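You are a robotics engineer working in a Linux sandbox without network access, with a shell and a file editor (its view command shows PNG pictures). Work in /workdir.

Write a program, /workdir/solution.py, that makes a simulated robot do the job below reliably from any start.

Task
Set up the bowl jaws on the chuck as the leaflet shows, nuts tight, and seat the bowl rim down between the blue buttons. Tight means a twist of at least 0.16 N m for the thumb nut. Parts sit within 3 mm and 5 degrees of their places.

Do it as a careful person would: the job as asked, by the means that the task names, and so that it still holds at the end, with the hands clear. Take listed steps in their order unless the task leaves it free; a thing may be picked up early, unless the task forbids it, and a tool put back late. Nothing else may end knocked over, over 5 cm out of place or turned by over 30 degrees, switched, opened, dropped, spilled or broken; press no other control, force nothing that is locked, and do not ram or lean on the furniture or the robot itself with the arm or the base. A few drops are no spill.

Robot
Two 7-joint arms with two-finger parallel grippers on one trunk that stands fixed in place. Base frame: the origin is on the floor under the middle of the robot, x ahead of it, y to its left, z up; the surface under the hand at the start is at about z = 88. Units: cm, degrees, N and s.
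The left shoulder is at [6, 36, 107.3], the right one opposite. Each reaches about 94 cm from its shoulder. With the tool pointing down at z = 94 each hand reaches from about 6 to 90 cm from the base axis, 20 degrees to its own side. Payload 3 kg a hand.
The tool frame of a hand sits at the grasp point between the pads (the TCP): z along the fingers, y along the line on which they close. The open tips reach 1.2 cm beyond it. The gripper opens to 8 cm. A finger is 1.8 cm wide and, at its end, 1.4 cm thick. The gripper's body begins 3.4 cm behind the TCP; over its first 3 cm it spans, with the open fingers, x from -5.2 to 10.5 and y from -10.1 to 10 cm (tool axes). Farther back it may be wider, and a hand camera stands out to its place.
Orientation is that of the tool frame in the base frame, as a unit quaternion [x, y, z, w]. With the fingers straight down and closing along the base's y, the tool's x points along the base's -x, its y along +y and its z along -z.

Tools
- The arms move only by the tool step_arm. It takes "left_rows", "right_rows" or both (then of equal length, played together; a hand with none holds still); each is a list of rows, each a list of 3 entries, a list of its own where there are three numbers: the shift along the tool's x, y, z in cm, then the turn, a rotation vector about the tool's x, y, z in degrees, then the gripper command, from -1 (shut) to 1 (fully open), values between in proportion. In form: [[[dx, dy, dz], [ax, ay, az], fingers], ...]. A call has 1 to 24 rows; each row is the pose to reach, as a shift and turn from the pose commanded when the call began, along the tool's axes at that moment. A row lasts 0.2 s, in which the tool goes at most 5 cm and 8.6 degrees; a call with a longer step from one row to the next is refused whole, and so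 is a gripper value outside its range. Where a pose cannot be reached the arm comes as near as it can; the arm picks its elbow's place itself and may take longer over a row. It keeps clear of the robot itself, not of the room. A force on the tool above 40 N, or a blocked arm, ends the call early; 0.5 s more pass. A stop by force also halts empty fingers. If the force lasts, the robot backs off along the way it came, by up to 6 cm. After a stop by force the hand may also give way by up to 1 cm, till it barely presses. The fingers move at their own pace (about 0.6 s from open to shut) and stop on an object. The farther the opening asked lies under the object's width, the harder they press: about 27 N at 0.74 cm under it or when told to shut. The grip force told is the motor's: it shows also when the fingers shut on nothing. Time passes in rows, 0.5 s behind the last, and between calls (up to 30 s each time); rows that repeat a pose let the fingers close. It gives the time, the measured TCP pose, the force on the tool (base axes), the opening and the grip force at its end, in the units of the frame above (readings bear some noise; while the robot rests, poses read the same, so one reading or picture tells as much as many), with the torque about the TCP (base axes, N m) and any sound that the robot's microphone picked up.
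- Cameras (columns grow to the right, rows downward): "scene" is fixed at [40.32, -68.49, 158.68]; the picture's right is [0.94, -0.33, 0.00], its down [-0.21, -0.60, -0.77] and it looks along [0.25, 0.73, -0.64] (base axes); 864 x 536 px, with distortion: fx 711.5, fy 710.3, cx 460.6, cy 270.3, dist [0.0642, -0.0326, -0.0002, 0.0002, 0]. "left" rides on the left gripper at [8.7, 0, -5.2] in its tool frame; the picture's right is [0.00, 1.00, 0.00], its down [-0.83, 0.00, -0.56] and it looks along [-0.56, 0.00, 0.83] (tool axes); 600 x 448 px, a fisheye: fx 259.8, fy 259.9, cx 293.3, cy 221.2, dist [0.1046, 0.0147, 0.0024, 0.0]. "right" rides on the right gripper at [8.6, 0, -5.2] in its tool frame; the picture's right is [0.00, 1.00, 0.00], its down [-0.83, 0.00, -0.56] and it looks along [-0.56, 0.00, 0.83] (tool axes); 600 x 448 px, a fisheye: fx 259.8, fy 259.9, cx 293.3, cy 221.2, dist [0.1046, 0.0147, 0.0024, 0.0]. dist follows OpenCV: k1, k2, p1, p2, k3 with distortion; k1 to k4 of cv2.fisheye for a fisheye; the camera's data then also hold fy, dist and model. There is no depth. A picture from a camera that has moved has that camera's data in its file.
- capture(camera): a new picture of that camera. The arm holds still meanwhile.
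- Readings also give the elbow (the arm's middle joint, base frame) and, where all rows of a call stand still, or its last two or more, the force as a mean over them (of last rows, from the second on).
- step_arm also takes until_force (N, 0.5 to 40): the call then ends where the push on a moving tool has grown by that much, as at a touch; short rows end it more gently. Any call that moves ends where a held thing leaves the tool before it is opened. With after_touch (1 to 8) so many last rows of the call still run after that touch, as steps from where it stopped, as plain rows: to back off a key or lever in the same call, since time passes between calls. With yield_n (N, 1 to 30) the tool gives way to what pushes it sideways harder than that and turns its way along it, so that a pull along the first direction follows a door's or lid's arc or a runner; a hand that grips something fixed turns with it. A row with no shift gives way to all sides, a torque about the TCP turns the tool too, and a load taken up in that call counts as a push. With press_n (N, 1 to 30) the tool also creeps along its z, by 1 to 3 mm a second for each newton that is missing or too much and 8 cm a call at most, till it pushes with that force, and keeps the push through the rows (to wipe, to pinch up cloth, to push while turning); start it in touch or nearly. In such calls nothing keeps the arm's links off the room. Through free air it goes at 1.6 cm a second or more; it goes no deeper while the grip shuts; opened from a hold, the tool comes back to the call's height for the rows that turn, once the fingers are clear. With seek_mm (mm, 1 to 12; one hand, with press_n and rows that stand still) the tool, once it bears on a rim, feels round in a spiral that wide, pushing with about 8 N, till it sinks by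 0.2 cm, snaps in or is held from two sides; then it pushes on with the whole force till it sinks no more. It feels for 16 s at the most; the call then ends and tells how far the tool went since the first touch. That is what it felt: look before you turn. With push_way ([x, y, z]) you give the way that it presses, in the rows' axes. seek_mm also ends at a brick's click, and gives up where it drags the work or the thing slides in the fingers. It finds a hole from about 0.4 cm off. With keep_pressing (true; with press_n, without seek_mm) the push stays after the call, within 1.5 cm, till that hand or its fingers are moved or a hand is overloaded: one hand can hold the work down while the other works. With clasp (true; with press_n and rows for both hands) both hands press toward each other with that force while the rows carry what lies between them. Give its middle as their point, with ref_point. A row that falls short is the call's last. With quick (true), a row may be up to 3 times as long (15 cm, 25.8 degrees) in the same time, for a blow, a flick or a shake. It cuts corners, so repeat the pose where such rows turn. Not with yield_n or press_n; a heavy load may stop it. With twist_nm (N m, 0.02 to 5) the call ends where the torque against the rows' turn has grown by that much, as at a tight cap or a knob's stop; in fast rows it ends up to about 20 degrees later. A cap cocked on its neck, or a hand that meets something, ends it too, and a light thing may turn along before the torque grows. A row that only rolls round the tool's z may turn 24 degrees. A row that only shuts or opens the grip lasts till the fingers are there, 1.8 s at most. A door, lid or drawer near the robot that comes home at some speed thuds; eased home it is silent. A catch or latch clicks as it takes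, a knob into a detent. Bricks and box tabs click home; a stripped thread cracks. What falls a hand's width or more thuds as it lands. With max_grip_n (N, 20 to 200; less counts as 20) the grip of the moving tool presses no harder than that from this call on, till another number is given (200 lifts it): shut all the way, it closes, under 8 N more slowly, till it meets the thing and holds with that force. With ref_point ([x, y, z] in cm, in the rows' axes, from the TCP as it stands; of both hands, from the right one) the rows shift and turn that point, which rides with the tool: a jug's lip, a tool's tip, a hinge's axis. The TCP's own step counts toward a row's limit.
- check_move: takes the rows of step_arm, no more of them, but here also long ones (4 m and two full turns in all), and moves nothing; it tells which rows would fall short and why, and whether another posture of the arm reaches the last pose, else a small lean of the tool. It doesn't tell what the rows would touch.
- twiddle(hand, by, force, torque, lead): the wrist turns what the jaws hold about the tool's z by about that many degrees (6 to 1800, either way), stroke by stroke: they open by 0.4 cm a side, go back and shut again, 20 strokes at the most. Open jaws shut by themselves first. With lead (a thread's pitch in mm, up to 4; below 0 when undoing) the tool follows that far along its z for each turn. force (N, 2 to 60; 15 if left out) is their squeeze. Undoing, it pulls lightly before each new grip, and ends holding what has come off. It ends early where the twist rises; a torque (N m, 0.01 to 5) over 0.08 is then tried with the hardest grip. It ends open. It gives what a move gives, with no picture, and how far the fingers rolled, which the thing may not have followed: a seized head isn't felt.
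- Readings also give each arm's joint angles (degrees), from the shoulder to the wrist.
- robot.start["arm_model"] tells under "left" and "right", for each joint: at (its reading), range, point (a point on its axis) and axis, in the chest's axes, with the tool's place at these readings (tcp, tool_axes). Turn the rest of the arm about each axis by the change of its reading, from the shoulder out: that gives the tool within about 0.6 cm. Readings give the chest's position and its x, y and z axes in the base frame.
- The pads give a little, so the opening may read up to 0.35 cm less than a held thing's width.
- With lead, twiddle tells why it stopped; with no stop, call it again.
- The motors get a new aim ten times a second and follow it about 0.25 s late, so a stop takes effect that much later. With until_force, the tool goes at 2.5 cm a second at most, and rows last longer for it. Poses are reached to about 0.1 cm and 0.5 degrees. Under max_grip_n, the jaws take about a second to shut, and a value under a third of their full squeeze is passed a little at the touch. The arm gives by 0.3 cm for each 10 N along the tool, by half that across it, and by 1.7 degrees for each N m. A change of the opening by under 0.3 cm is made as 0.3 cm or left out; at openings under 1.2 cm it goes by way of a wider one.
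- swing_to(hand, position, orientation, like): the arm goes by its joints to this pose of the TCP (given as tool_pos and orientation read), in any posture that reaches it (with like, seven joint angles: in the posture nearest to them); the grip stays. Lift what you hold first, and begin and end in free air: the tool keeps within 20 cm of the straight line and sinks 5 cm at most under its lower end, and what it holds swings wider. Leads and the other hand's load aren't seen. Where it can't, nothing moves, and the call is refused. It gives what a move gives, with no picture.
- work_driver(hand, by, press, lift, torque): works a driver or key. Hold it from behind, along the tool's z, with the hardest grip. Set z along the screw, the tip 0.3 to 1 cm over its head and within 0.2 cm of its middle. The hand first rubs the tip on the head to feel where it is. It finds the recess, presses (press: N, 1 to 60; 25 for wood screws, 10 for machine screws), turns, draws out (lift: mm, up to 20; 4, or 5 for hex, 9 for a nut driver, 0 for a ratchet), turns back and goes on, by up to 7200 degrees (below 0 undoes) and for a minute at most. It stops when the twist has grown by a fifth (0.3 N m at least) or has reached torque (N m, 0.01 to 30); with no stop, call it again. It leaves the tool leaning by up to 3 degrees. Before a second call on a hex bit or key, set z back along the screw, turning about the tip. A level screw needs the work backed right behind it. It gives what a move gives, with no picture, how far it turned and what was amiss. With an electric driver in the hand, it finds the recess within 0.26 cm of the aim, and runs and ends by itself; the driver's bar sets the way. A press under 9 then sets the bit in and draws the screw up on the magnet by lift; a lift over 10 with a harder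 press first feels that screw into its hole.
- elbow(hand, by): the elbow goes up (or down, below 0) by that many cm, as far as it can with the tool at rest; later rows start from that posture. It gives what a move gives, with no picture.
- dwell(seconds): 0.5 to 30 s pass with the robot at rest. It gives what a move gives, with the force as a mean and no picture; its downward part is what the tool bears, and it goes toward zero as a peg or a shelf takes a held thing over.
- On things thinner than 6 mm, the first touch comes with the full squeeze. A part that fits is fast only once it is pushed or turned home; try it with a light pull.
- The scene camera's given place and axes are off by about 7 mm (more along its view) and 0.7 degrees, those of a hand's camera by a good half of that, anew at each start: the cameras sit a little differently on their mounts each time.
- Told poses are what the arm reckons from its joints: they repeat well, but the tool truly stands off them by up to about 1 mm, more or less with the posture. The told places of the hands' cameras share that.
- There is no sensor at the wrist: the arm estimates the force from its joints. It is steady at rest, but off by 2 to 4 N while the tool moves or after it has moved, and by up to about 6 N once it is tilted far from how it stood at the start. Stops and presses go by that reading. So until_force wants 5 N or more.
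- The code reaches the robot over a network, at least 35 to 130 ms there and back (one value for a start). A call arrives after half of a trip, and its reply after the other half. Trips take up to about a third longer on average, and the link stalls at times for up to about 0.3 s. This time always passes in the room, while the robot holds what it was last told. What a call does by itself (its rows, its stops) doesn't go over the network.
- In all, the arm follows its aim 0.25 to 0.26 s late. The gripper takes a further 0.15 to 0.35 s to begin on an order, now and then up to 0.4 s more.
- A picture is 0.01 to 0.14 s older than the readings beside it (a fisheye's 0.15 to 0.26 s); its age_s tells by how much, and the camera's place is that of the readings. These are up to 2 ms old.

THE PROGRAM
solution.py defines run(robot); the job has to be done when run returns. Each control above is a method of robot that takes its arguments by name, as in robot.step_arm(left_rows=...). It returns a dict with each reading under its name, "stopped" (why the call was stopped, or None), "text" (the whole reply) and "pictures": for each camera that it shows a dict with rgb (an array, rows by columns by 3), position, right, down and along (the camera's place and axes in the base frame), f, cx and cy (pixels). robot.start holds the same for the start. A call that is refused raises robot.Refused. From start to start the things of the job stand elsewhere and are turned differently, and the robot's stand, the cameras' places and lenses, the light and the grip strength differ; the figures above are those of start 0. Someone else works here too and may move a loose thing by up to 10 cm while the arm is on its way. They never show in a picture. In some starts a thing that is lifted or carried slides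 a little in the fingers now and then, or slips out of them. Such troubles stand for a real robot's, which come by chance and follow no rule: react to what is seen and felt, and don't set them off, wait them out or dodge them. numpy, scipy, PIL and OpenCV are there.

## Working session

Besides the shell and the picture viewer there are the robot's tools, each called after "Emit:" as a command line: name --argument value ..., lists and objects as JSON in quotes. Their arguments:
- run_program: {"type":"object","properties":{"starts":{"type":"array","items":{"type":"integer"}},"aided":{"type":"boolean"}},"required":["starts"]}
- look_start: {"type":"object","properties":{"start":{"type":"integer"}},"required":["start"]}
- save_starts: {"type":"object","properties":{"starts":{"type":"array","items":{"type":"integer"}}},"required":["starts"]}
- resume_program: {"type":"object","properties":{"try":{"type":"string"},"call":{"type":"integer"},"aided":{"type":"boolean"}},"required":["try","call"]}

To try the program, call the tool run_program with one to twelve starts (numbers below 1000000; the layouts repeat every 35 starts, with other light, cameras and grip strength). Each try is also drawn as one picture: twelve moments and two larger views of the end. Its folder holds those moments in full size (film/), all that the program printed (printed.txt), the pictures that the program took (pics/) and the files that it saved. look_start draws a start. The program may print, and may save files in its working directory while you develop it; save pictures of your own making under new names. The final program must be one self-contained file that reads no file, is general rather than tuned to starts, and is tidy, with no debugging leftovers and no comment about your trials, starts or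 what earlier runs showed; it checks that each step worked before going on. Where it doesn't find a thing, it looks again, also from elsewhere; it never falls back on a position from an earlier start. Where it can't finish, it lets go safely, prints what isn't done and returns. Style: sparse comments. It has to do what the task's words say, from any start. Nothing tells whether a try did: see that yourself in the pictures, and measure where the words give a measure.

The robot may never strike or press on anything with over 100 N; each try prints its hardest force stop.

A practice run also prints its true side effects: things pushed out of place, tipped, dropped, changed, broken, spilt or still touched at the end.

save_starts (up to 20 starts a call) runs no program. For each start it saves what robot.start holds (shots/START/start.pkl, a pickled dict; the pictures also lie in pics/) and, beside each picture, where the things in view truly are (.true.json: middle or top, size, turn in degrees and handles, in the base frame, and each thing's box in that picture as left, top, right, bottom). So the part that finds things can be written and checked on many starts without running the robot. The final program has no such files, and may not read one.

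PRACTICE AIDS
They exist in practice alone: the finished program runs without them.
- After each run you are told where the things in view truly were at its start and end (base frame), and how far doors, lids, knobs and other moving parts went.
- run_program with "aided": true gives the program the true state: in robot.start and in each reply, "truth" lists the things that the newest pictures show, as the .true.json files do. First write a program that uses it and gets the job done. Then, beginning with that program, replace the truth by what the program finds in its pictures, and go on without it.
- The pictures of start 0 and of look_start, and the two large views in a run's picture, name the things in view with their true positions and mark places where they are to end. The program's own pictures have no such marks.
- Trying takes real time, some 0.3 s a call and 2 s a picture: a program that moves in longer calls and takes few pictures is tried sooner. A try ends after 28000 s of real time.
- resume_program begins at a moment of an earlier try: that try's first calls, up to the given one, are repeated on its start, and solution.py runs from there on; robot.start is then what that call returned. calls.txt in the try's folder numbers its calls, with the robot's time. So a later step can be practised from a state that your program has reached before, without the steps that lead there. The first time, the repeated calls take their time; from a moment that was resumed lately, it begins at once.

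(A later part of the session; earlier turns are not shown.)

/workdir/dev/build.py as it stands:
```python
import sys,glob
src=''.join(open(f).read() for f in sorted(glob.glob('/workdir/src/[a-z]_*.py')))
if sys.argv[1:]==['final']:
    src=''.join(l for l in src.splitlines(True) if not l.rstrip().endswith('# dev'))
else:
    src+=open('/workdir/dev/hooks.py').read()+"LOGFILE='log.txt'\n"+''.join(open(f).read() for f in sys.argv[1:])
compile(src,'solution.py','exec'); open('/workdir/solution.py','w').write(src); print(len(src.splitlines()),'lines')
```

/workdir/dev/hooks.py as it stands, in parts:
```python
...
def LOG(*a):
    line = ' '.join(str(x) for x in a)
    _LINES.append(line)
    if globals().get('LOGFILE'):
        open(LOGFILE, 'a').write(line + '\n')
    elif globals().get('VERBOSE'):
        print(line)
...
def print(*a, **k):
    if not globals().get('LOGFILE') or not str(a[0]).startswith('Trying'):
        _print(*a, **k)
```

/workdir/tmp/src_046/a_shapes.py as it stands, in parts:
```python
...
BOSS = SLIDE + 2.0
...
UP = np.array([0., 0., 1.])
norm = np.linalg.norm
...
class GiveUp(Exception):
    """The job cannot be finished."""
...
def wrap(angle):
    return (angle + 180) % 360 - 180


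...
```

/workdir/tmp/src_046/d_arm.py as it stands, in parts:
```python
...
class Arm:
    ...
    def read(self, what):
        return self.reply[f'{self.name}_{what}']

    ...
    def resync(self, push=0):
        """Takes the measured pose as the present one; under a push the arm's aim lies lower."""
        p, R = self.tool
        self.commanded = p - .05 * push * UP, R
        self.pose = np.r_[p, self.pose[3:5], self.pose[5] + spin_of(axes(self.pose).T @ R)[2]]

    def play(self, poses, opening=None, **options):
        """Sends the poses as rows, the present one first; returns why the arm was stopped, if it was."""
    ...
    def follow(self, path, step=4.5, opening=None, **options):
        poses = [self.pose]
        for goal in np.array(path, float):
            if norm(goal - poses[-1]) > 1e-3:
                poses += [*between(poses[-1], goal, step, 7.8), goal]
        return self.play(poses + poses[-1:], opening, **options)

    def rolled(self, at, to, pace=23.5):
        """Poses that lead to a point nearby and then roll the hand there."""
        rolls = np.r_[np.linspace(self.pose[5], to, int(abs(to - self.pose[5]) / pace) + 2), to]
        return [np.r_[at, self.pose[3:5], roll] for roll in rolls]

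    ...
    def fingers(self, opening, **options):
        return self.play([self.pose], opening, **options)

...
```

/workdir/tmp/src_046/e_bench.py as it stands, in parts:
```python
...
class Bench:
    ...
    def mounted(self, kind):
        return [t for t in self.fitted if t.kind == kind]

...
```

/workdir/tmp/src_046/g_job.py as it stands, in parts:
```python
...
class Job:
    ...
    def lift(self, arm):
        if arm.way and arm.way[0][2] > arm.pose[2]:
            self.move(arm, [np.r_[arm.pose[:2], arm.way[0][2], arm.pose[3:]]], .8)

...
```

```bash
cd /workdir && cat > tmp/htight.py <<'EOF'

_screw = Job.screw
def true_yaw(job, arm, nut):
    T = job.robot.capture(camera=arm.name)['truth']; T = T.get('things', T) if isinstance(T, dict) else T
    if isinstance(T, dict): T = sum([v if isinstance(v, list) else [v] for v in T.values()], [])
    return next((t['yaw'] for t in T if 'nut' in str(t) and 'centre' in t and norm(np.array(t['centre'][:2]) - nut.p[:2]) < 1.5), None)
def screw(self, nut):
    _screw(self, nut)
    arm = self.active
    top, mid = arm.pose.copy(), 45 * arm.side
    y0 = true_yaw(self, arm, nut)
    at = np.r_[arm.way[0][:2], BOSS + 1.58 + 3 * np.sin(np.radians(-top[4]))]
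    out = []
    def ready(roll):
        arm.follow([arm.pose]); arm.fingers(3.8); arm.resync()
        arm.play(arm.rolled(at + .3 * UP, roll)); arm.resync()
        arm.follow([np.r_[at, arm.pose[3:5], roll]])
    def note(tag):
        arm.follow([arm.pose]); arm.fingers(3.8); arm.resync()
        y = true_yaw(self, arm, nut); out.append(f'{tag}:{wrap(y0 - y) if y is not None else None}')
    def stroke(first, sweep, pace):
        ready(first); arm.fingers(0); g = arm.read('grip_force')
        arm.play(arm.rolled(at - .05 * UP, first + sweep, pace))
        return g
    def tw(**k):
        ready(mid); arm.reply = self.robot.twiddle(hand=arm.name, **k); arm.opening = 3.8; arm.resync()
    if y0 is not None:
        arm.follow([np.r_[at + .3 * UP, top[3:]]], .5)
        g = stroke(mid, -70, 5); note(f'g{g} undo')
        for F in (4, 8, 15, 22, 60):
            for _ in range(3):
                tw(by=60, force=F, torque=.08)
            note(f'F{F}')
        for _ in range(2): stroke(mid, 60, 2.8); note('slow')
        for _ in range(3): stroke(mid - 145, 290, 23.5); note('fast')
        for _ in range(2): stroke(mid - 145, 290, 8); note('mid')
        LOG('TIGHT', ' '.join(out))
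        self.lift(arm)
    if len([n for n in self.bench.mounted('nut') if n.tight]) == 3:
        raise GiveUp('test over')
Job.screw = screw
EOF
python dev/build.py tmp/htight.py
```

```text
1589 lines
```

Emit:
run_program --starts '[172,50]' --aided true

```text
start 172: the program ran to its end; ended at 2089 s after 956 calls; force stops 0; side effects: none; picture: runs/049_start172/film.png
truly, at the start (base frame, cm): flat jaw middle [63.0, 45.7, 89.0], turned -92.0 degrees; flat jaw middle [61.4, 33.4, 89.0], turned -89.0 degrees; flat jaw middle [81.4, 44.5, 89.0], turned -80.0 degrees; flat jaw middle [85.5, 30.6, 89.0], turned -85.0 degrees; jaw button middle [55.2, -3.1, 90.0], turned 178.0 degrees; jaw button middle [55.0, -7.9, 90.0], turned 178.0 degrees; jaw button middle [54.8, -12.7, 90.0], turned 178.0 degrees; jaw button middle [54.6, -17.5, 90.0], turned 178.0 degrees; jaw button middle [60.0, -3.3, 90.0], turned 178.0 degrees; jaw button middle [59.8, -8.1, 90.0], turned 178.0 degrees; jaw button middle [59.6, -12.9, 90.0], turned 178.0 degrees; jaw button middle [59.4, -17.7, 90.0], turned 178.0 degrees; upturned cherry bowl middle [73.3, -8.7, 91.6], turned -164.0 degrees; thumb nut middle [64.4, -29.4, 88.6], turned 160.0 degrees; thumb nut middle [81.2, -21.6, 88.6], turned 160.0 degrees; thumb nut middle [79.5, -30.8, 88.6], turned -144.0 degrees
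truly, at the end (base frame, cm): flat jaw middle [70.6, 16.3, 97.9], turned 90.0 degrees; flat jaw middle [76.9, 10.0, 97.9], turned 0.0 degrees; flat jaw middle [70.7, 3.7, 97.9], turned -90.0 degrees; flat jaw middle [64.3, 10.0, 97.9], turned 180.0 degrees; jaw button middle [55.2, -3.1, 90.0], turned 178.0 degrees; jaw button middle [55.0, -7.9, 90.0], turned 178.0 degrees; jaw button middle [54.8, -12.7, 90.0], turned 178.0 degrees; jaw button middle [54.6, -17.5, 90.0], turned 178.0 degrees; jaw button middle [60.0, -3.3, 90.0], turned 178.0 degrees; jaw button middle [59.8, -8.1, 90.0], turned 178.0 degrees; jaw button middle [59.6, -12.9, 90.0], turned 178.0 degrees; jaw button middle [59.4, -17.7, 90.0], turned 178.0 degrees; upturned cherry bowl middle [73.3, -8.7, 91.6], turned -164.0 degrees; thumb nut middle [70.6, 5.7, 99.5], turned -47.0 degrees; thumb nut middle [74.9, 10.0, 99.5], turned -41.0 degrees; thumb nut middle [66.3, 10.0, 99.5], turned 50.0 degrees
Stopped: test over. Not fitted: 1 x nut, 8 x button, 1 x bowl

start 50: the program ran to its end; ended at 2200 s after 1006 calls; force stops 0; side effects: none; picture: runs/049_start50/film.png
truly, at the start (base frame, cm): flat jaw middle [65.5, 50.6, 89.0], turned -87.0 degrees; flat jaw middle [68.4, 30.8, 89.0], turned -75.0 degrees; flat jaw middle [92.1, 51.4, 89.0], turned -91.0 degrees; flat jaw middle [94.3, 37.1, 89.0], turned -95.0 degrees; jaw button middle [63.9, 4.9, 90.0], turned 179.0 degrees; jaw button middle [63.9, 0.1, 90.0], turned 179.0 degrees; jaw button middle [63.8, -4.7, 90.0], turned 179.0 degrees; jaw button middle [63.8, -9.5, 90.0], turned 179.0 degrees; jaw button middle [68.7, 4.9, 90.0], turned 179.0 degrees; jaw button middle [68.7, 0.1, 90.0],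 turned 179.0 degrees; jaw button middle [68.6, -4.7, 90.0], turned 179.0 degrees; jaw button middle [68.6, -9.5, 90.0], turned 179.0 degrees; upturned cherry bowl middle [80.6, -10.2, 91.6], turned -177.0 degrees; thumb nut middle [69.3, -17.4, 88.6], turned 81.0 degrees; thumb nut middle [66.3, -24.0, 88.6], turned 164.0 degrees; thumb nut middle [73.9, -22.3, 88.6], turned -161.0 degrees
truly, at the end (base frame, cm): flat jaw middle [81.9, 15.0, 97.9], turned 1.0 degrees; flat jaw middle [75.6, 21.3, 97.9], turned 89.0 degrees; flat jaw middle [75.6, 8.7, 97.9], turned -89.0 degrees; flat jaw middle [69.3, 14.9, 97.9], turned -180.0 degrees; jaw button middle [63.9, 4.9, 90.0], turned 179.0 degrees; jaw button middle [63.9, 0.1, 90.0], turned 179.0 degrees; jaw button middle [63.8, -4.7, 90.0], turned 179.0 degrees; jaw button middle [63.8, -9.5, 90.0], turned 179.0 degrees; jaw button middle [68.7, 4.9, 90.0], turned 179.0 degrees; jaw button middle [68.7, 0.1, 90.0], turned 179.0 degrees; jaw button middle [68.6, -4.7, 90.0], turned 179.0 degrees; jaw button middle [68.6, -9.5, 90.0], turned 179.0 degrees; upturned cherry bowl middle [82.0, -3.5, 91.6], turned -178.0 degrees; thumb nut middle [75.6, 19.3, 99.5], turned -49.0 degrees; thumb nut middle [79.9, 15.0, 99.5], turned 8.0 degrees; thumb nut middle [75.6, 10.7, 99.5], turned 86.0 degrees
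Stopped: test over. Not fitted: 1 x nut, 8 x button, 1 x bowl
```

```bash
cd /workdir && python dev/build.py final >/dev/null; cmp solution.py tmp/final_046.py && echo restored; for d in runs/049*; do grep TIGHT $d/log.txt | cut -c7- | sed 's/\.0 / /g'; echo; done
```

```text
restored
g23.3 undo:-1 F4:-1 F8:-1 F15:-1 F22:-2 F60:-2 slow:-1 slow:-1 fast:1 fast:3 fast:3 mid:3 mid:3.0
g23.8 undo:-1 F4:-1 F8:-1 F15:-2 F22:-3 F60:-5 slow:-1 slow:0 fast:0 fast:1 fast:1 mid:2 mid:3.0
g24.3 undo:-1 F4:0 F8:0 F15:0 F22:1 F60:2 slow:2 slow:3 fast:3 fast:3 fast:3 mid:3 mid:4.0

g24.9 undo:0 F4:0 F8:0 F15:1 F22:1 F60:2 slow:2 slow:3 fast:3 fast:3 fast:3 mid:4 mid:4.0
g25.4 undo:0 F4:0 F8:0 F15:0 F22:0 F60:-2 slow:-1 slow:-1 fast:0 fast:0 fast:1 mid:1 mid:2.0
g24.5 undo:-1 F4:-1 F8:-1 F15:-1 F22:-1 F60:-1 slow:0 slow:0 fast:1 fast:2 fast:4 mid:4 mid:5.0
```

```bash
cd /workdir; cmp solution.py tmp/final_046.py && echo final-in-place; python dev/sum.py 049; grep -E 'FETCH nut|found bowl' runs/049_start50/log.txt | cut -c1-130; python - <<'EOF'
import re,numpy as np
for l in open('/workdir/runs/049_start50/log.txt'):
    m=re.match(r'\s+([lr]) ([\d.]+) \d+ \[(.*?)\].* F \[(.*?)\]',l)
    if m:
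        p=np.array(m[3].split(),float); F=np.array(m[4].split(','),float)
        if p[2]<97 and p[1]<5 and np.hypot(*F[:2])>4.5: print(m[1],m[2],p.round(1),F)
EOF
```

```text
final-in-place
049_start172 n10 n10 nu> n18
049_start50 ja:d2.8 ja> ja> nu> n13 nu> n11 nu> n10
  found bowl p=[82.12 -3.6  88.  ] yaw=0.0 lean=0.0 s=0.65
FETCH nut p=[ 66.33 -24.17  88.  ] yaw=0.0 lean=0.0 s=0.82 -1 [ 66.3 -24.2  89.5  30.    8.    0. ] to None
FETCH nut p=[67.09 14.86 97.7 ] yaw=144.6 lean=0.0 s=0.00 1 [ 67.1  14.9  99.1 -40.    0.    0. ] to [79.98 14.88 99.5 ]
FETCH nut p=[ 69.35 -17.47  88.  ] yaw=0.0 lean=0.0 s=0.81 -1 [ 69.3 -17.5  89.5  40.    8.    0. ] to None
FETCH nut p=[67.08 14.9  97.7 ] yaw=134.8 lean=0.0 s=0.00 1 [ 67.1  14.9  99.1 -30.    0.    0. ] to [75.68 19.19 99.5 ]
FETCH nut p=[ 73.98 -22.46  88.  ] yaw=0.0 lean=0.0 s=0.85 -1 [ 74.  -22.5  89.5  30.    8.    0. ] to None
FETCH nut p=[66.97 14.92 97.7 ] yaw=145.1 lean=0.0 s=0.00 1 [ 67.   14.9  99.1 -50.    0.    0. ] to [75.67 10.59 99.5 ]
```

```bash
cd /workdir && cmp solution.py tmp/final_046.py && echo same && wc -l solution.py && ls runs | tail -8 && cat tmp/ver.py && ls runs/*/ -d | wc -l && ls -d runs/*start* | sed 's/.*start//' | sort -n | uniq | tr '\n' ' '
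```

```text
same
1499 solution.py
046_start219
047_start172
047_start192
047_start50
048_start172
048_start50
049_start172
049_start50
import json,glob,sys,cv2,numpy as np
rows=[]
def crop(f):
    im=cv2.imread(f[:-5]+'.png'); h=cv2.cvtColor(im,cv2.COLOR_BGR2HSV)
    m=(h[...,0]>95)&(h[...,0]<125)&(h[...,1]>110)&(h[...,2]>35); m=cv2.morphologyEx(np.uint8(m),cv2.MORPH_OPEN,np.ones((7,7)))
    y,x=np.nonzero(m); return cv2.resize(im[0:400,70:530],(250,217),interpolation=cv2.INTER_AREA)
tiles=[]
for d in sorted(glob.glob(f'/workdir/runs/{sys.argv[1]}_*')):
    fs=sorted(glob.glob(d+'/pics/*.json')); P=[np.array(json.load(open(f))['position']) for f in fs]
    prev=[i for i in range(len(fs)-2) if np.linalg.norm(P[i]-P[-1])<1.5][-1]
    for i in (prev,-2,-1):
        t=crop(fs[i]); cv2.putText(t,d[-3:],(3,15),0,.55,(0,255,255),2); tiles.append(t)
cv2.imwrite('/workdir/tmp/z.png',np.vstack([np.hstack(tiles[i:i+6]) for i in range(0,len(tiles),6)]))
155
0 1 2 6 11 15 27 33 35 36 37 41 43 44 45 48 50 53 56 58 62 66 73 74 75 77 82 84 86 87 89 90 92 94 95 96 98 99 100 102 103 104 105 106 107 114 115 116 118 120 123 126 128 132 143 144 145 146 147 148 152 154 156 157 159 160 162 164 165 166 167 168 169 170 171 172 173 174 181 185 186 187 188 189 190 191 192 193 194 195 196 197 198 199 200 201 202 203 204 205 206 207 219 
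```

Emit:
run_program --starts '[208,209,210,211,212,213,214,215,216,217]' --aided false

```text
start 208: the program ran to its end; ended at 1328 s after 674 calls; force stops 0; side effects: none; picture: runs/050_start208/film.png
truly, at the start (base frame, cm): flat jaw middle [64.2, 39.8, 89.0], turned -90.0 degrees; flat jaw middle [63.8, 25.6, 89.0], turned -80.0 degrees; flat jaw middle [93.0, 39.8, 89.0], turned -80.0 degrees; flat jaw middle [82.1, 26.4, 89.0], turned -90.0 degrees; jaw button middle [56.5, -14.7, 90.0], turned -177.0 degrees; jaw button middle [56.8, -19.5, 90.0], turned -177.0 degrees; jaw button middle [57.1, -24.3, 90.0], turned -177.0 degrees; jaw button middle [57.4, -29.1, 90.0], turned -177.0 degrees; jaw button middle [61.3, -14.4, 90.0], turned -177.0 degrees; jaw button middle [61.6, -19.2, 90.0], turned -177.0 degrees; jaw button middle [61.9, -24.0, 90.0], turned -177.0 degrees; jaw button middle [62.2, -28.8, 90.0], turned -177.0 degrees; upturned cherry bowl middle [77.1, -11.1, 91.6], turned 92.0 degrees; thumb nut middle [72.2, -23.5, 88.6], turned -125.0 degrees; thumb nut middle [70.9, -30.6, 88.6], turned -5.0 degrees; thumb nut middle [73.3, -36.8, 88.6], turned -170.0 degrees
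truly, at the end (base frame, cm): flat jaw middle [70.6, 11.3, 97.9], turned 90.0 degrees; flat jaw middle [76.9, 5.0, 97.9], turned 0.0 degrees; flat jaw middle [64.3, 5.0, 97.9], turned -180.0 degrees; flat jaw middle [70.6, -1.4, 97.9], turned -89.0 degrees; jaw button middle [62.7, 1.6, 98.2], turned 178.0 degrees; jaw button middle [62.6, 8.3, 98.2], turned -148.0 degrees; jaw button middle [67.3, 13.0, 98.2], turned -143.0 degrees; jaw button middle [67.3, -3.0, 98.2], turned -174.0 degrees; jaw button middle [73.9, -3.0, 98.2], turned -145.0 degrees; jaw button middle [78.6, 1.8, 98.2], turned -147.0 degrees; upturned cherry bowl middle [70.6, 5.0, 101.3], turned 89.0 degrees; button board middle [59.1, -21.8, 88.7], turned -87.0 degrees
Jaws, nuts, buttons and bowl are in place.

start 209: the program ran to its end; ended at 1438 s after 729 calls; force stops 0; side effects: none; picture: runs/050_start209/film.png
truly, at the start (base frame, cm): flat jaw middle [62.1, 44.7, 89.0], turned -100.0 degrees; flat jaw middle [63.7, 28.2, 89.0], turned -93.0 degrees; flat jaw middle [89.3, 46.3, 89.0], turned -77.0 degrees; flat jaw middle [90.7, 28.5, 89.0], turned -82.0 degrees; jaw button middle [55.5, -9.7, 90.0], turned 179.0 degrees; jaw button middle [55.4, -14.5, 90.0], turned 179.0 degrees; jaw button middle [55.3, -19.3, 90.0], turned 179.0 degrees; jaw button middle [55.3, -24.1, 90.0], turned 179.0 degrees; jaw button middle [60.3, -9.8, 90.0], turned 179.0 degrees; jaw button middle [60.2, -14.6, 90.0], turned 179.0 degrees; jaw button middle [60.1, -19.4, 90.0], turned 179.0 degrees; jaw button middle [60.1, -24.2, 90.0], turned 179.0 degrees; upturned cherry bowl middle [76.0, -10.4, 91.6], turned 22.0 degrees; thumb nut middle [76.1, -31.2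, 88.6], turned -166.0 degrees; thumb nut middle [69.5, -28.5, 88.6], turned -166.0 degrees; thumb nut middle [70.7, -24.0, 88.6], turned -153.0 degrees
truly, at the end (base frame, cm): flat jaw middle [76.9, 10.0, 97.9], turned 0.0 degrees; flat jaw middle [70.6, 16.2, 97.9], turned 91.0 degrees; flat jaw middle [64.3, 10.0, 97.9], turned 180.0 degrees; flat jaw middle [70.6, 3.7, 97.9], turned -90.0 degrees; jaw button middle [62.7, 6.6, 98.2], turned -133.0 degrees; jaw button middle [62.6, 13.2, 98.2], turned -147.0 degrees; jaw button middle [67.3, 17.9, 98.2], turned -142.0 degrees; jaw button middle [73.9, 17.9, 98.2], turned -126.0 degrees; jaw button middle [67.3, 2.0, 98.2], turned 176.0 degrees; jaw button middle [73.9, 2.1, 98.2], turned -152.0 degrees; jaw button middle [78.5, 6.6, 98.2], turned -148.0 degrees; jaw button middle [78.6, 13.2, 98.2], turned -128.0 degrees; upturned cherry bowl middle [70.6, 9.8, 101.3], turned 32.0 degrees
Jaws, nuts, buttons and bowl are in place.

start 210: the program ran to its end; ended at 1384 s after 693 calls; force stops 0; side effects: none; picture: runs/050_start210/film.png
truly, at the start (base frame, cm): flat jaw middle [63.1, 45.2, 89.0], turned -90.0 degrees; flat jaw middle [63.0, 29.7, 89.0], turned -79.0 degrees; flat jaw middle [81.3, 43.7, 89.0], turned 93.0 degrees; flat jaw middle [82.1, 31.4, 89.0], turned -90.0 degrees; jaw button middle [56.0, -3.9, 90.0], turned 178.0 degrees; jaw button middle [55.9, -8.7, 90.0], turned 178.0 degrees; jaw button middle [55.7, -13.5, 90.0], turned 178.0 degrees; jaw button middle [55.6, -18.3, 90.0], turned 178.0 degrees; jaw button middle [60.8, -4.1, 90.0], turned 178.0 degrees; jaw button middle [60.7, -8.9, 90.0], turned 178.0 degrees; jaw button middle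 [60.5, -13.7, 90.0], turned 178.0 degrees; jaw button middle [60.4, -18.5, 90.0], turned 178.0 degrees; upturned cherry bowl middle [75.4, -10.3, 91.6], turned -176.0 degrees; thumb nut middle [62.1, -25.6, 88.6], turned -104.0 degrees; thumb nut middle [73.3, -30.3, 88.6], turned 177.0 degrees; thumb nut middle [78.6, -25.6, 88.6], turned 158.0 degrees
truly, at the end (base frame, cm): flat jaw middle [70.6, 16.3, 97.9], turned 90.0 degrees; flat jaw middle [76.9, 10.0, 97.9], turned 0.0 degrees; flat jaw middle [70.6, 3.6, 97.9], turned -90.0 degrees; flat jaw middle [64.3, 10.0, 97.9], turned 180.0 degrees; jaw button middle [62.7, 6.7, 98.2], turned 155.0 degrees; jaw button middle [62.7, 13.3, 98.2], turned -160.0 degrees; jaw button middle [67.2, 17.9, 98.2], turned -155.0 degrees; jaw button middle [67.3, 2.0, 98.2], turned 174.0 degrees; jaw button middle [73.9, 2.0, 98.2], turned -159.0 degrees; jaw button middle [78.6, 6.6, 98.2], turned -160.0 degrees; upturned cherry bowl middle [70.6, 9.9, 101.3], turned -165.0 degrees
Jaws, nuts, buttons and bowl are in place.

start 211: the program ran to its end; ended at 1559 s after 767 calls; force stops 0; side effects: none; picture: runs/050_start211/film.png
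truly, at the start (base frame, cm): flat jaw middle [64.0, 29.2, 89.0], turned -92.0 degrees; flat jaw middle [61.3, 15.5, 89.0], turned -90.0 degrees; flat jaw middle [88.2, 30.2, 89.0], turned -95.0 degrees; flat jaw middle [88.7, 13.1, 89.0], turned -81.0 degrees; jaw button middle [58.6, -22.3, 90.0], turned -179.0 degrees; jaw button middle [58.7, -27.1, 90.0], turned -179.0 degrees; jaw button middle [58.8, -31.9, 90.0], turned -179.0 degrees; jaw button middle [58.8, -36.7, 90.0], turned -179.0 degrees; jaw button middle [63.4, -22.3, 90.0], turned -179.0 degrees; jaw button middle [63.5, -27.1, 90.0], turned -179.0 degrees; jaw button middle [63.6, -31.9, 90.0], turned -179.0 degrees; jaw button middle [63.6, -36.7, 90.0], turned -179.0 degrees; upturned cherry bowl middle [76.3, -30.4, 91.6], turned 176.0 degrees; thumb nut middle [64.6, -42.8, 88.6], turned -172.0 degrees; thumb nut middle [71.8, -43.5, 88.6], turned -178.0 degrees; thumb nut middle [79.4, -43.5, 88.6], turned 175.0 degrees
truly, at the end (base frame, cm): flat jaw middle [70.6, -11.3, 97.9], turned -89.0 degrees; flat jaw middle [76.9, -5.0, 97.9], turned -1.0 degrees; flat jaw middle [64.3, -5.0, 97.9], turned -180.0 degrees; flat jaw middle [70.6, 1.3, 97.9], turned 89.0 degrees; jaw button middle [62.6, -8.3, 98.2], turned -169.0 degrees; jaw button middle [62.6, -1.8, 98.2], turned -133.0 degrees; jaw button middle [78.6, -1.8, 98.2], turned -23.0 degrees; jaw button middle [73.9, 3.0, 98.2], turned -34.0 degrees; jaw button middle [67.3, -13.0, 98.2], turned -173.0 degrees; jaw button middle [73.9, -12.9, 98.2], turned 154.0 degrees; jaw button middle [78.5, -8.3, 98.2], turned -164.0 degrees; jaw button middle [67.3, 3.0, 98.2], turned -108.0 degrees; upturned cherry bowl middle [70.7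, -4.9, 101.3], turned -174.0 degrees; thumb nut middle [74.9, -5.0, 99.5], turned 12.0 degrees; thumb nut middle [70.6, -9.3, 99.5], turned 2.0 degrees; thumb nut middle [70.6, -0.7, 99.5], turned -4.0 degrees
truly, parts that move: top far drawer unit drawer slides from 0 (shut) to 445 (open) mm: 0 at the start, 0 to 0 on the way, 0 at the end
Trying again: a jaw slipped out of the fingers.
Trying again: a nut slipped out of the fingers.
Trying again: a nut came off at a light pull and was turned over.
Jaws, nuts, buttons and bowl are in place.

start 212: the program ran to its end; ended at 1352 s after 646 calls; force stops 0; side effects: none; picture: runs/050_start212/film.png
truly, at the start (base frame, cm): flat jaw middle [63.1, 45.2, 89.0], turned -90.0 degrees; flat jaw middle [65.0, 26.7, 89.0], turned 173.0 degrees; flat jaw middle [81.3, 46.3, 89.0], turned -91.0 degrees; flat jaw middle [84.2, 31.6, 89.0], turned -68.0 degrees; jaw button middle [58.5, 1.2, 90.0], turned 172.0 degrees; jaw button middle [57.8, -3.5, 90.0], turned 172.0 degrees; jaw button middle [57.2, -8.3, 90.0], turned 172.0 degrees; jaw button middle [56.5, -13.1, 90.0], turned 172.0 degrees; jaw button middle [63.3, 0.6, 90.0], turned 172.0 degrees; jaw button middle [62.6, -4.2, 90.0], turned 172.0 degrees; jaw button middle [61.9, -9.0, 90.0], turned 172.0 degrees; jaw button middle [65.0, -14.3, 88.9], turned -99.0 degrees; upturned cherry bowl middle [77.1, -13.6, 91.6], turned 180.0 degrees; thumb nut middle [55.7, -21.9, 88.6], turned -161.0 degrees; thumb nut middle [74.0, -28.0, 88.6], turned 101.0 degrees; thumb nut middle [78.5, -26.5, 88.6], turned -36.0 degrees
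truly, at the end (base frame, cm): flat jaw middle [76.9, 10.0, 97.9], turned 1.0 degrees; flat jaw middle [70.6, 16.2, 97.9], turned 90.0 degrees; flat jaw middle [70.6, 3.6, 97.9], turned -90.0 degrees; flat jaw middle [64.3, 9.9, 97.9], turned -180.0 degrees; jaw button middle [73.9, 2.0, 98.2], turned -135.0 degrees; jaw button middle [78.5, 6.7, 98.2], turned 125.0 degrees; jaw button middle [78.5, 13.3, 98.2], turned -124.0 degrees; jaw button middle [62.6, 6.6, 98.2], turned -153.0 degrees; jaw button middle [62.6, 13.3, 98.2], turned -132.0 degrees; jaw button middle [67.3, 17.9, 98.2], turned 110.0 degrees; jaw button middle [67.3, 2.0, 98.2], turned -40.0 degrees; upturned cherry bowl middle [70.4, 9.9, 101.3], turned -20.0 degrees
Trying again: a jaw is not where it was.
Jaws, nuts, buttons and bowl are in place.

start 213: the program ran to its end; ended at 1435 s after 709 calls; force stops 0; side effects: none; picture: runs/050_start213/film.png
truly, at the start (base frame, cm): flat jaw middle [61.3, 46.4, 89.0], turned -80.0 degrees; flat jaw middle [58.1, 27.4, 89.0], turned -2.0 degrees; flat jaw middle [81.6, 45.3, 89.0], turned -95.0 degrees; flat jaw middle [88.9, 32.2, 89.0], turned -87.0 degrees; jaw button middle [56.4, 0.4, 90.0], turned 176.0 degrees; jaw button middle [56.0, -4.4, 90.0], turned 176.0 degrees; jaw button middle [55.7, -9.2, 90.0], turned 176.0 degrees; jaw button middle [55.4, -14.0, 90.0], turned 176.0 degrees; jaw button middle [61.1, 0.0, 90.0], turned 176.0 degrees; jaw button middle [60.8, -4.8, 90.0], turned 176.0 degrees; jaw button middle [60.5, -9.6, 90.0], turned 176.0 degrees; jaw button middle [60.1, -14.3, 90.0], turned 176.0 degrees; upturned cherry bowl middle [75.9, -8.8, 91.6], turned -174.0 degrees;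 thumb nut middle [63.4, -27.1, 88.6], turned -172.0 degrees; thumb nut middle [64.6, -22.2, 88.6], turned 163.0 degrees; thumb nut middle [74.2, -24.5, 88.6], turned 154.0 degrees
truly, at the end (base frame, cm): flat jaw middle [70.6, 16.3, 97.9], turned 90.0 degrees; flat jaw middle [76.9, 10.0, 97.9], turned 1.0 degrees; flat jaw middle [70.6, 3.7, 97.9], turned -90.0 degrees; flat jaw middle [64.3, 10.0, 97.9], turned 179.0 degrees; jaw button middle [62.6, 6.7, 98.2], turned 133.0 degrees; jaw button middle [62.7, 13.3, 98.2], turned 130.0 degrees; jaw button middle [67.3, 17.9, 98.2], turned -156.0 degrees; jaw button middle [67.4, 2.0, 98.2], turned -123.0 degrees; jaw button middle [73.9, 2.0, 98.2], turned 170.0 degrees; jaw button middle [78.6, 6.7, 98.2], turned 129.0 degrees; jaw button middle [78.5, 13.3, 98.2], turned -141.0 degrees; upturned cherry bowl middle [70.6, 9.9, 101.3], turned -164.0 degrees
Jaws, nuts, buttons and bowl are in place.

start 214: the program ran to its end; ended at 1341 s after 669 calls; force stops 0; side effects: none; picture: runs/050_start214/film.png
truly, at the start (base frame, cm): flat jaw middle [61.8, 42.7, 89.0], turned -91.0 degrees; flat jaw middle [61.2, 27.0, 89.0], turned -91.0 degrees; flat jaw middle [87.7, 41.1, 89.0], turned -100.0 degrees; flat jaw middle [79.3, 26.8, 89.0], turned -84.0 degrees; jaw button middle [57.0, -15.6, 90.0], turned -180.0 degrees; jaw button middle [57.0, -20.4, 90.0], turned -180.0 degrees; jaw button middle [57.1, -25.2, 90.0], turned -180.0 degrees; jaw button middle [57.1, -30.0, 90.0], turned -180.0 degrees; jaw button middle [61.8, -15.6, 90.0], turned -180.0 degrees; jaw button middle [61.8, -20.4, 90.0], turned -180.0 degrees; jaw button middle [61.9, -25.2, 90.0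], turned -180.0 degrees; jaw button middle [61.9, -30.0, 90.0], turned -180.0 degrees; upturned cherry bowl middle [75.7, -15.0, 91.6], turned 18.0 degrees; thumb nut middle [68.4, -30.1, 88.6], turned 175.0 degrees; thumb nut middle [76.7, -37.7, 88.6], turned 156.0 degrees; thumb nut middle [72.8, -29.7, 88.6], turned -165.0 degrees
truly, at the end (base frame, cm): flat jaw middle [70.6, 11.3, 97.9], turned 89.0 degrees; flat jaw middle [76.9, 4.9, 97.9], turned 0.0 degrees; flat jaw middle [64.3, 5.0, 97.9], turned 179.0 degrees; flat jaw middle [70.6, -1.4, 97.9], turned -90.0 degrees; jaw button middle [62.6, 1.7, 98.2], turned 174.0 degrees; jaw button middle [62.7, 8.3, 98.2], turned -151.0 degrees; jaw button middle [67.3, 12.9, 98.2], turned -141.0 degrees; jaw button middle [67.3, -3.0, 98.2], turned -176.0 degrees; jaw button middle [73.9, -3.1, 98.2], turned -144.0 degrees; jaw button middle [78.5, 1.7, 98.2], turned -160.0 degrees; jaw button middle [78.5, 8.2, 98.2], turned 165.0 degrees; upturned cherry bowl middle [70.7, 5.0, 101.3], turned 26.0 degrees; button board middle [59.2, -22.8, 88.7], turned -90.0 degrees
Jaws, nuts, buttons and bowl are in place.

start 215: the program ran to its end; ended at 1373 s after 691 calls; force stops 0; side effects: none; picture: runs/050_start215/film.png
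truly, at the start (base frame, cm): flat jaw middle [60.8, 40.1, 89.0], turned -91.0 degrees; flat jaw middle [62.7, 20.2, 89.0], turned -91.0 degrees; flat jaw middle [85.9, 41.7, 89.0], turned -84.0 degrees; flat jaw middle [87.5, 27.7, 89.0], turned 96.0 degrees; jaw button middle [56.7, -5.6, 90.0], turned 172.0 degrees; jaw button middle [56.0, -10.4, 90.0], turned 172.0 degrees; jaw button middle [55.4, -15.1, 90.0], turned 172.0 degrees; jaw button middle [54.7, -19.9, 90.0], turned 172.0 degrees; jaw button middle [61.5, -6.3, 90.0], turned 172.0 degrees; jaw button middle [60.8, -11.1, 90.0], turned 172.0 degrees; jaw button middle [60.1, -15.8, 90.0], turned 172.0 degrees; jaw button middle [59.4, -20.6, 90.0], turned 172.0 degrees; upturned cherry bowl middle [75.9, -13.6, 91.6], turned 173.0 degrees; thumb nut middle [78.8, -25.8, 88.6], turned -180.0 degrees; thumb nut middle [60.2, -28.5, 88.6], turned -3.0 degrees; thumb nut middle [64.9, -29.0, 88.6], turned -165.0 degrees
truly, at the end (base frame, cm): flat jaw middle [76.9, 4.9, 97.9], turned 0.0 degrees; flat jaw middle [70.6, 11.3, 97.9], turned 90.0 degrees; flat jaw middle [70.6, -1.4, 97.9], turned -90.0 degrees; flat jaw middle [64.3, 4.9, 97.9], turned -180.0 degrees; jaw button middle [62.7, 1.6, 98.2], turned -180.0 degrees; jaw button middle [62.7, 8.2, 98.2], turned -139.0 degrees; jaw button middle [67.3, 12.9, 98.2], turned -154.0 degrees; jaw button middle [67.3, -3.1, 98.2], turned -165.0 degrees; jaw button middle [73.9, -3.0, 98.2], turned -157.0 degrees; jaw button middle [78.6, 1.6, 98.2], turned -159.0 degrees; upturned cherry bowl middle [70.6, 4.8, 101.3], turned -179.0 degrees
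Trying again: a nut is not where it was.
Jaws, nuts, buttons and bowl are in place.

start 216: the program ran to its end; ended at 1439 s after 731 calls; force stops 0; side effects: none; picture: runs/050_start216/film.png
truly, at the start (base frame, cm): flat jaw middle [67.1, 41.3, 89.0], turned -68.0 degrees; flat jaw middle [67.3, 24.7, 89.0], turned -103.0 degrees; flat jaw middle [87.1, 40.0, 89.0], turned -94.0 degrees; flat jaw middle [91.2, 26.6, 89.0], turned -96.0 degrees; jaw button middle [64.1, -10.1, 90.0], turned -176.0 degrees; jaw button middle [64.4, -14.9, 90.0], turned -176.0 degrees; jaw button middle [64.7, -19.7, 90.0], turned -176.0 degrees; jaw button middle [65.1, -24.5, 90.0], turned -176.0 degrees; jaw button middle [68.8, -9.8, 90.0], turned -176.0 degrees; jaw button middle [69.2, -14.6, 90.0], turned -176.0 degrees; jaw button middle [69.5, -19.4, 90.0], turned -176.0 degrees; jaw button middle [69.9, -24.2, 90.0], turned -176.0 degrees; upturned cherry bowl middle [82.3, -14.9, 91.6], turned 174.0 degrees; thumb nut middle [66.0, -30.1, 88.6], turned 146.0 degrees; thumb nut middle [78.0, -36.2, 88.6], turned -123.0 degrees; thumb nut middle [84.2, -32.6, 88.6], turned -170.0 degrees
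truly, at the end (base frame, cm): flat jaw middle [81.9, 5.0, 97.9], turned 1.0 degrees; flat jaw middle [75.6, 11.3, 97.9], turned 91.0 degrees; flat jaw middle [75.6, -1.3, 97.9], turned -90.0 degrees; flat jaw middle [69.3, 5.0, 97.9], turned -180.0 degrees; jaw button middle [67.7, 1.7, 98.2], turned -168.0 degrees; jaw button middle [67.7, 8.3, 98.2], turned -145.0 degrees; jaw button middle [72.2, 12.9, 98.2], turned -150.0 degrees; jaw button middle [78.8, 13.0, 98.2], turned -164.0 degrees; jaw button middle [72.4, -3.0, 98.2], turned -165.0 degrees; jaw button middle [78.9, -3.0, 98.2], turned -71.0 degrees; jaw button middle [83.6, 1.7, 98.2], turned -129.0 degrees; jaw button middle [83.5, 8.4, 98.2], turned 175.0 degrees; upturned cherry bowl middle [75.6, 5.0, 101.3], turned 179.0 degrees
Jaws, nuts, buttons and bowl are in place.

start 217: the program ran to its end; ended at 1395 s after 697 calls; force stops 0; side effects: none; picture: runs/050_start217/film.png
truly, at the start (base frame, cm): flat jaw middle [62.7, 42.4, 89.0], turned -87.0 degrees; flat jaw middle [62.5, 23.0, 89.0], turned -57.0 degrees; flat jaw middle [81.8, 40.3, 89.0], turned -92.0 degrees; flat jaw middle [85.2, 25.2, 89.0], turned -88.0 degrees; jaw button middle [57.7, -8.1, 90.0], turned -173.0 degrees; jaw button middle [58.3, -12.8, 90.0], turned -173.0 degrees; jaw button middle [58.9, -17.6, 90.0], turned -173.0 degrees; jaw button middle [59.5, -22.3, 90.0], turned -173.0 degrees; jaw button middle [62.5, -7.5, 90.0], turned -173.0 degrees; jaw button middle [63.1, -12.2, 90.0], turned -173.0 degrees; jaw button middle [63.7, -17.0, 90.0], turned -173.0 degrees; jaw button middle [64.3, -21.7, 90.0], turned -173.0 degrees; upturned cherry bowl middle [76.0,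 -17.4, 91.6], turned 179.0 degrees; thumb nut middle [70.0, -35.8, 88.6], turned -145.0 degrees; thumb nut middle [64.0, -32.0, 88.6], turned 148.0 degrees; thumb nut middle [90.9, -29.1, 88.6], turned -177.0 degrees
truly, at the end (base frame, cm): flat jaw middle [70.6, 11.3, 97.9], turned 90.0 degrees; flat jaw middle [76.9, 5.0, 97.9], turned 0.0 degrees; flat jaw middle [70.6, -1.3, 97.9], turned -90.0 degrees; flat jaw middle [64.3, 4.9, 97.9], turned -179.0 degrees; jaw button middle [62.7, 1.6, 98.2], turned -173.0 degrees; jaw button middle [62.6, 8.2, 98.2], turned -133.0 degrees; jaw button middle [67.3, 12.9, 98.2], turned -137.0 degrees; jaw button middle [67.3, -2.9, 98.2], turned -146.0 degrees; jaw button middle [73.9, -3.0, 98.2], turned -156.0 degrees; jaw button middle [78.6, 1.7, 98.2], turned -151.0 degrees; upturned cherry bowl middle [70.6, 5.0, 101.3], turned -174.0 degrees
Trying again: a jaw slipped out of the fingers.
Jaws, nuts, buttons and bowl are in place.
```

```bash
cd /workdir && python tmp/ver.py 050 && grep -rh "thumb nut middle \[[0-9., -]*9[89]\.[0-9]\]" runs/*/printed.txt 2>/dev/null | head -3; ls runs/050_start211; cat runs/050_start211/printed.txt | head -20
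```

```text
calls.txt
film
film.png
pics
printed.txt
solution.py
Trying again: a jaw slipped out of the fingers.
Trying again: a nut slipped out of the fingers.
Trying again: a nut came off at a light pull and was turned over.
Jaws, nuts, buttons and bowl are in place.
```

View /workdir/tmp/z.png

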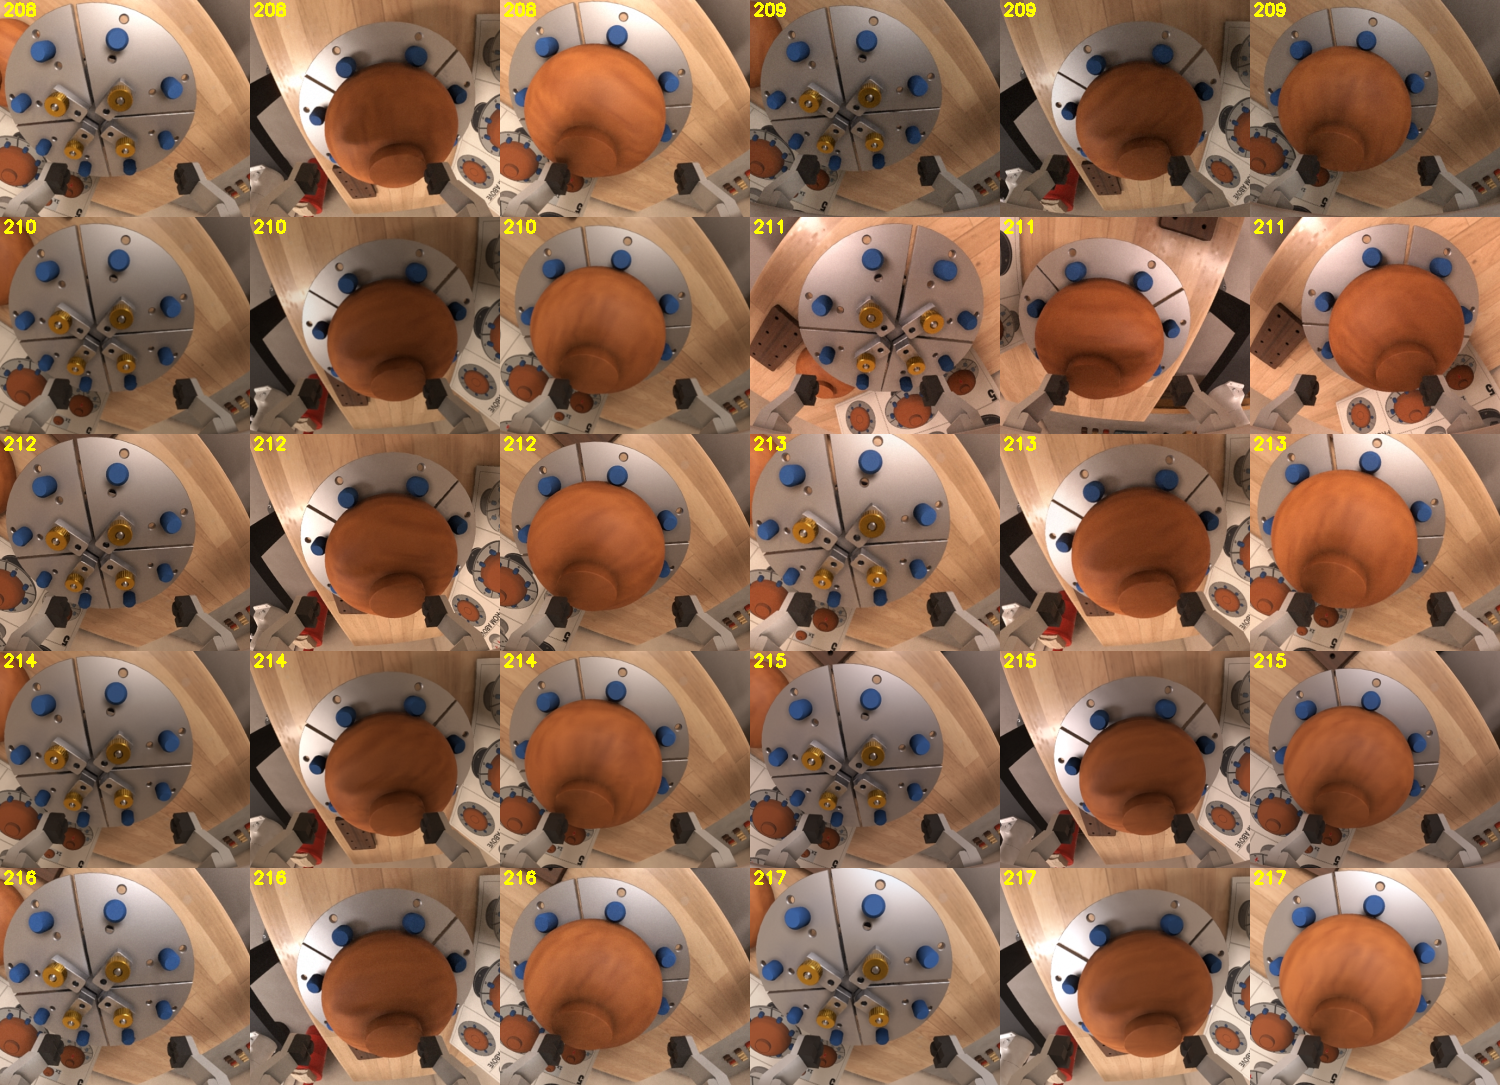

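View /workdir/runs/050_start211/film.png

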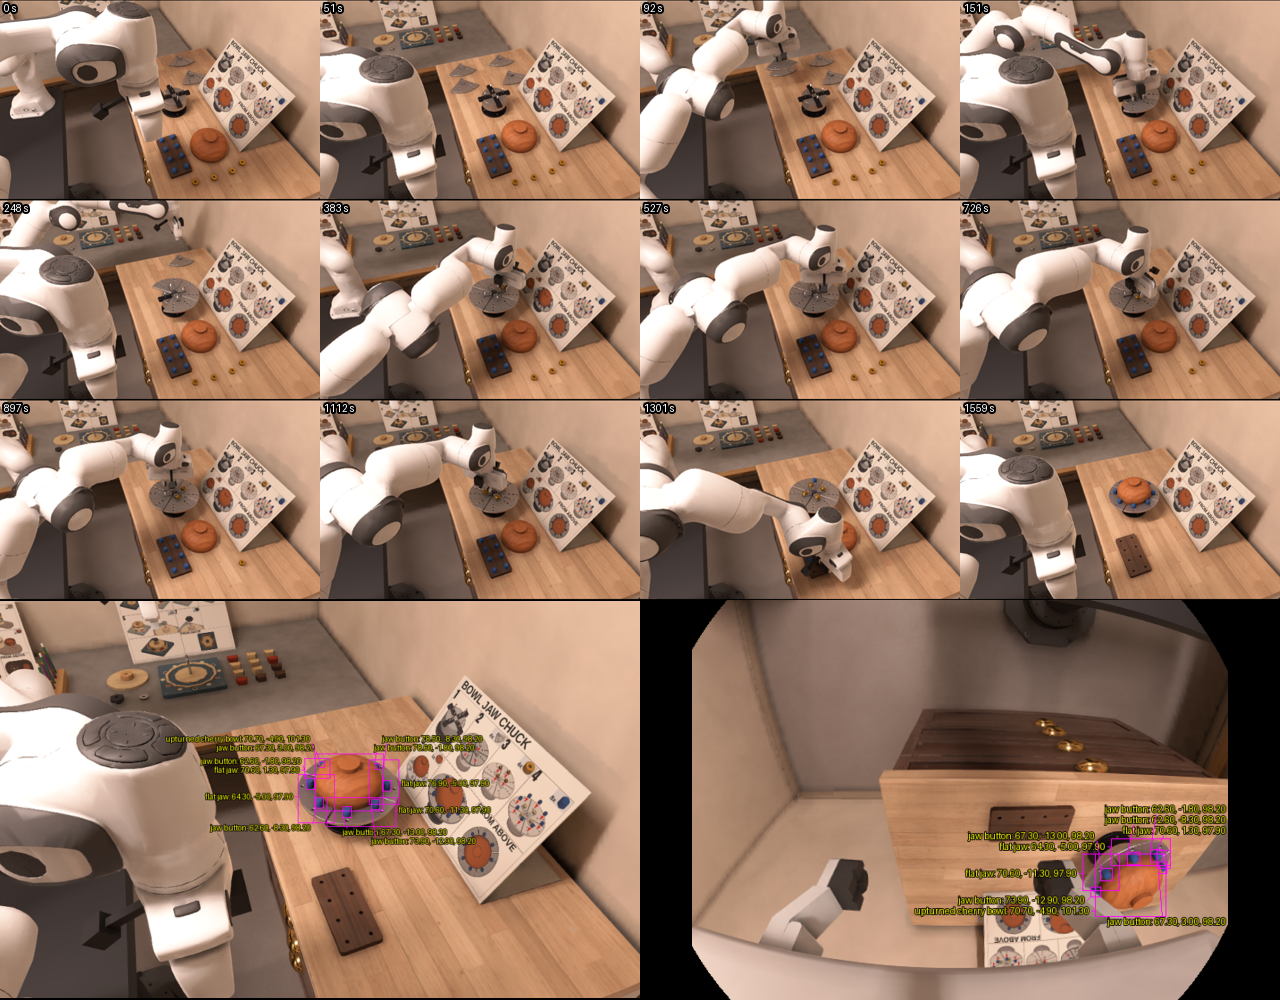

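```bash
cd /workdir && grep -n -B22 -A10 "turned over" solution.py | sed -n 1,90p; grep -n "^NUT\|^[A-Z_]*NUT[A-Z_]* *=" solution.py; for f in runs/049_start172/printed.txt runs/048_start50/printed.txt; do echo $f; grep -i "nut" $f | head -12; done; cmp solution.py tmp/final_046.py && echo same
```

```text
1391-            raise GiveUp('a nut cannot be turned')
1392-        start, floor = seat.pose, BOSS + 1.58 + 3 * np.sin(np.radians(-seat.pose[4]))
1393-        self.enter(arm, seat.way, opening_for(width))
1394-        self.move(arm, [start], .5, until_force=12)
1395-        stiff = 0
1396-        for stroke in range(20):
1397-            at, seated = np.r_[start[:2], max(start[2] - nut.turns * PITCH, floor)], nut.turns > THREAD / PITCH + .7
1398-            first, sweep, pace, twist = (STROKE / 2, 60, 2.8, .22) if seated else (0, STROKE, 23.5, .45)
1399-            self.feel(arm, arm.play(arm.rolled(at + .3 * UP, start[5] + first)))
1400-            arm.resync()
1401-            self.move(arm, [np.r_[at, start[3:5], start[5] + first]])
1402-            arm.fingers(0)
1403-            if abs(arm.read('width') - width + .1) > .3:
1404-                self.release(arm, width)
1405-                self.bench.forget(nut)
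1406-                raise Mishap('a nut is not on its stud')
1407-            stopped = arm.play(arm.rolled(at - .08 * UP, start[5] + first + sweep, pace), twist_nm=twist)
1408-            nut.turns += (arm.pose[5] - start[5] - first) / 360
1409-            if stroke == 0 and self.comes_off(arm):
1410-                self.bench.forget(nut)
1411-                arm.load, arm.origin = HELD_NUT, Seat(start, seat.way, None)
1412-                self.turn_over(arm)
1413:                raise Mishap('a nut came off at a light pull and was turned over')
1414-            self.release(arm, width + .5)
1415-            if stopped and 'torque' not in stopped:
1416-                raise Mishap(stopped)
1417-            stiff = stiff + 1 if stopped else 0
1418-            if stiff == 3:
1419-                self.lift(arm)
1420-                nut.tight = self.sits([arm.look()], nut) is not False
1421-                break
1422-        if not nut.tight:
1423-            raise Mishap('a nut does not run down its stud')
1057:HELD_NUT = Thing('nut', (0, 0, 1.42), turn([0, 180, 0]))
runs/049_start172/printed.txt
Stopped: test over. Not fitted: 1 x nut, 8 x button, 1 x bowl
runs/048_start50/printed.txt
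same
```

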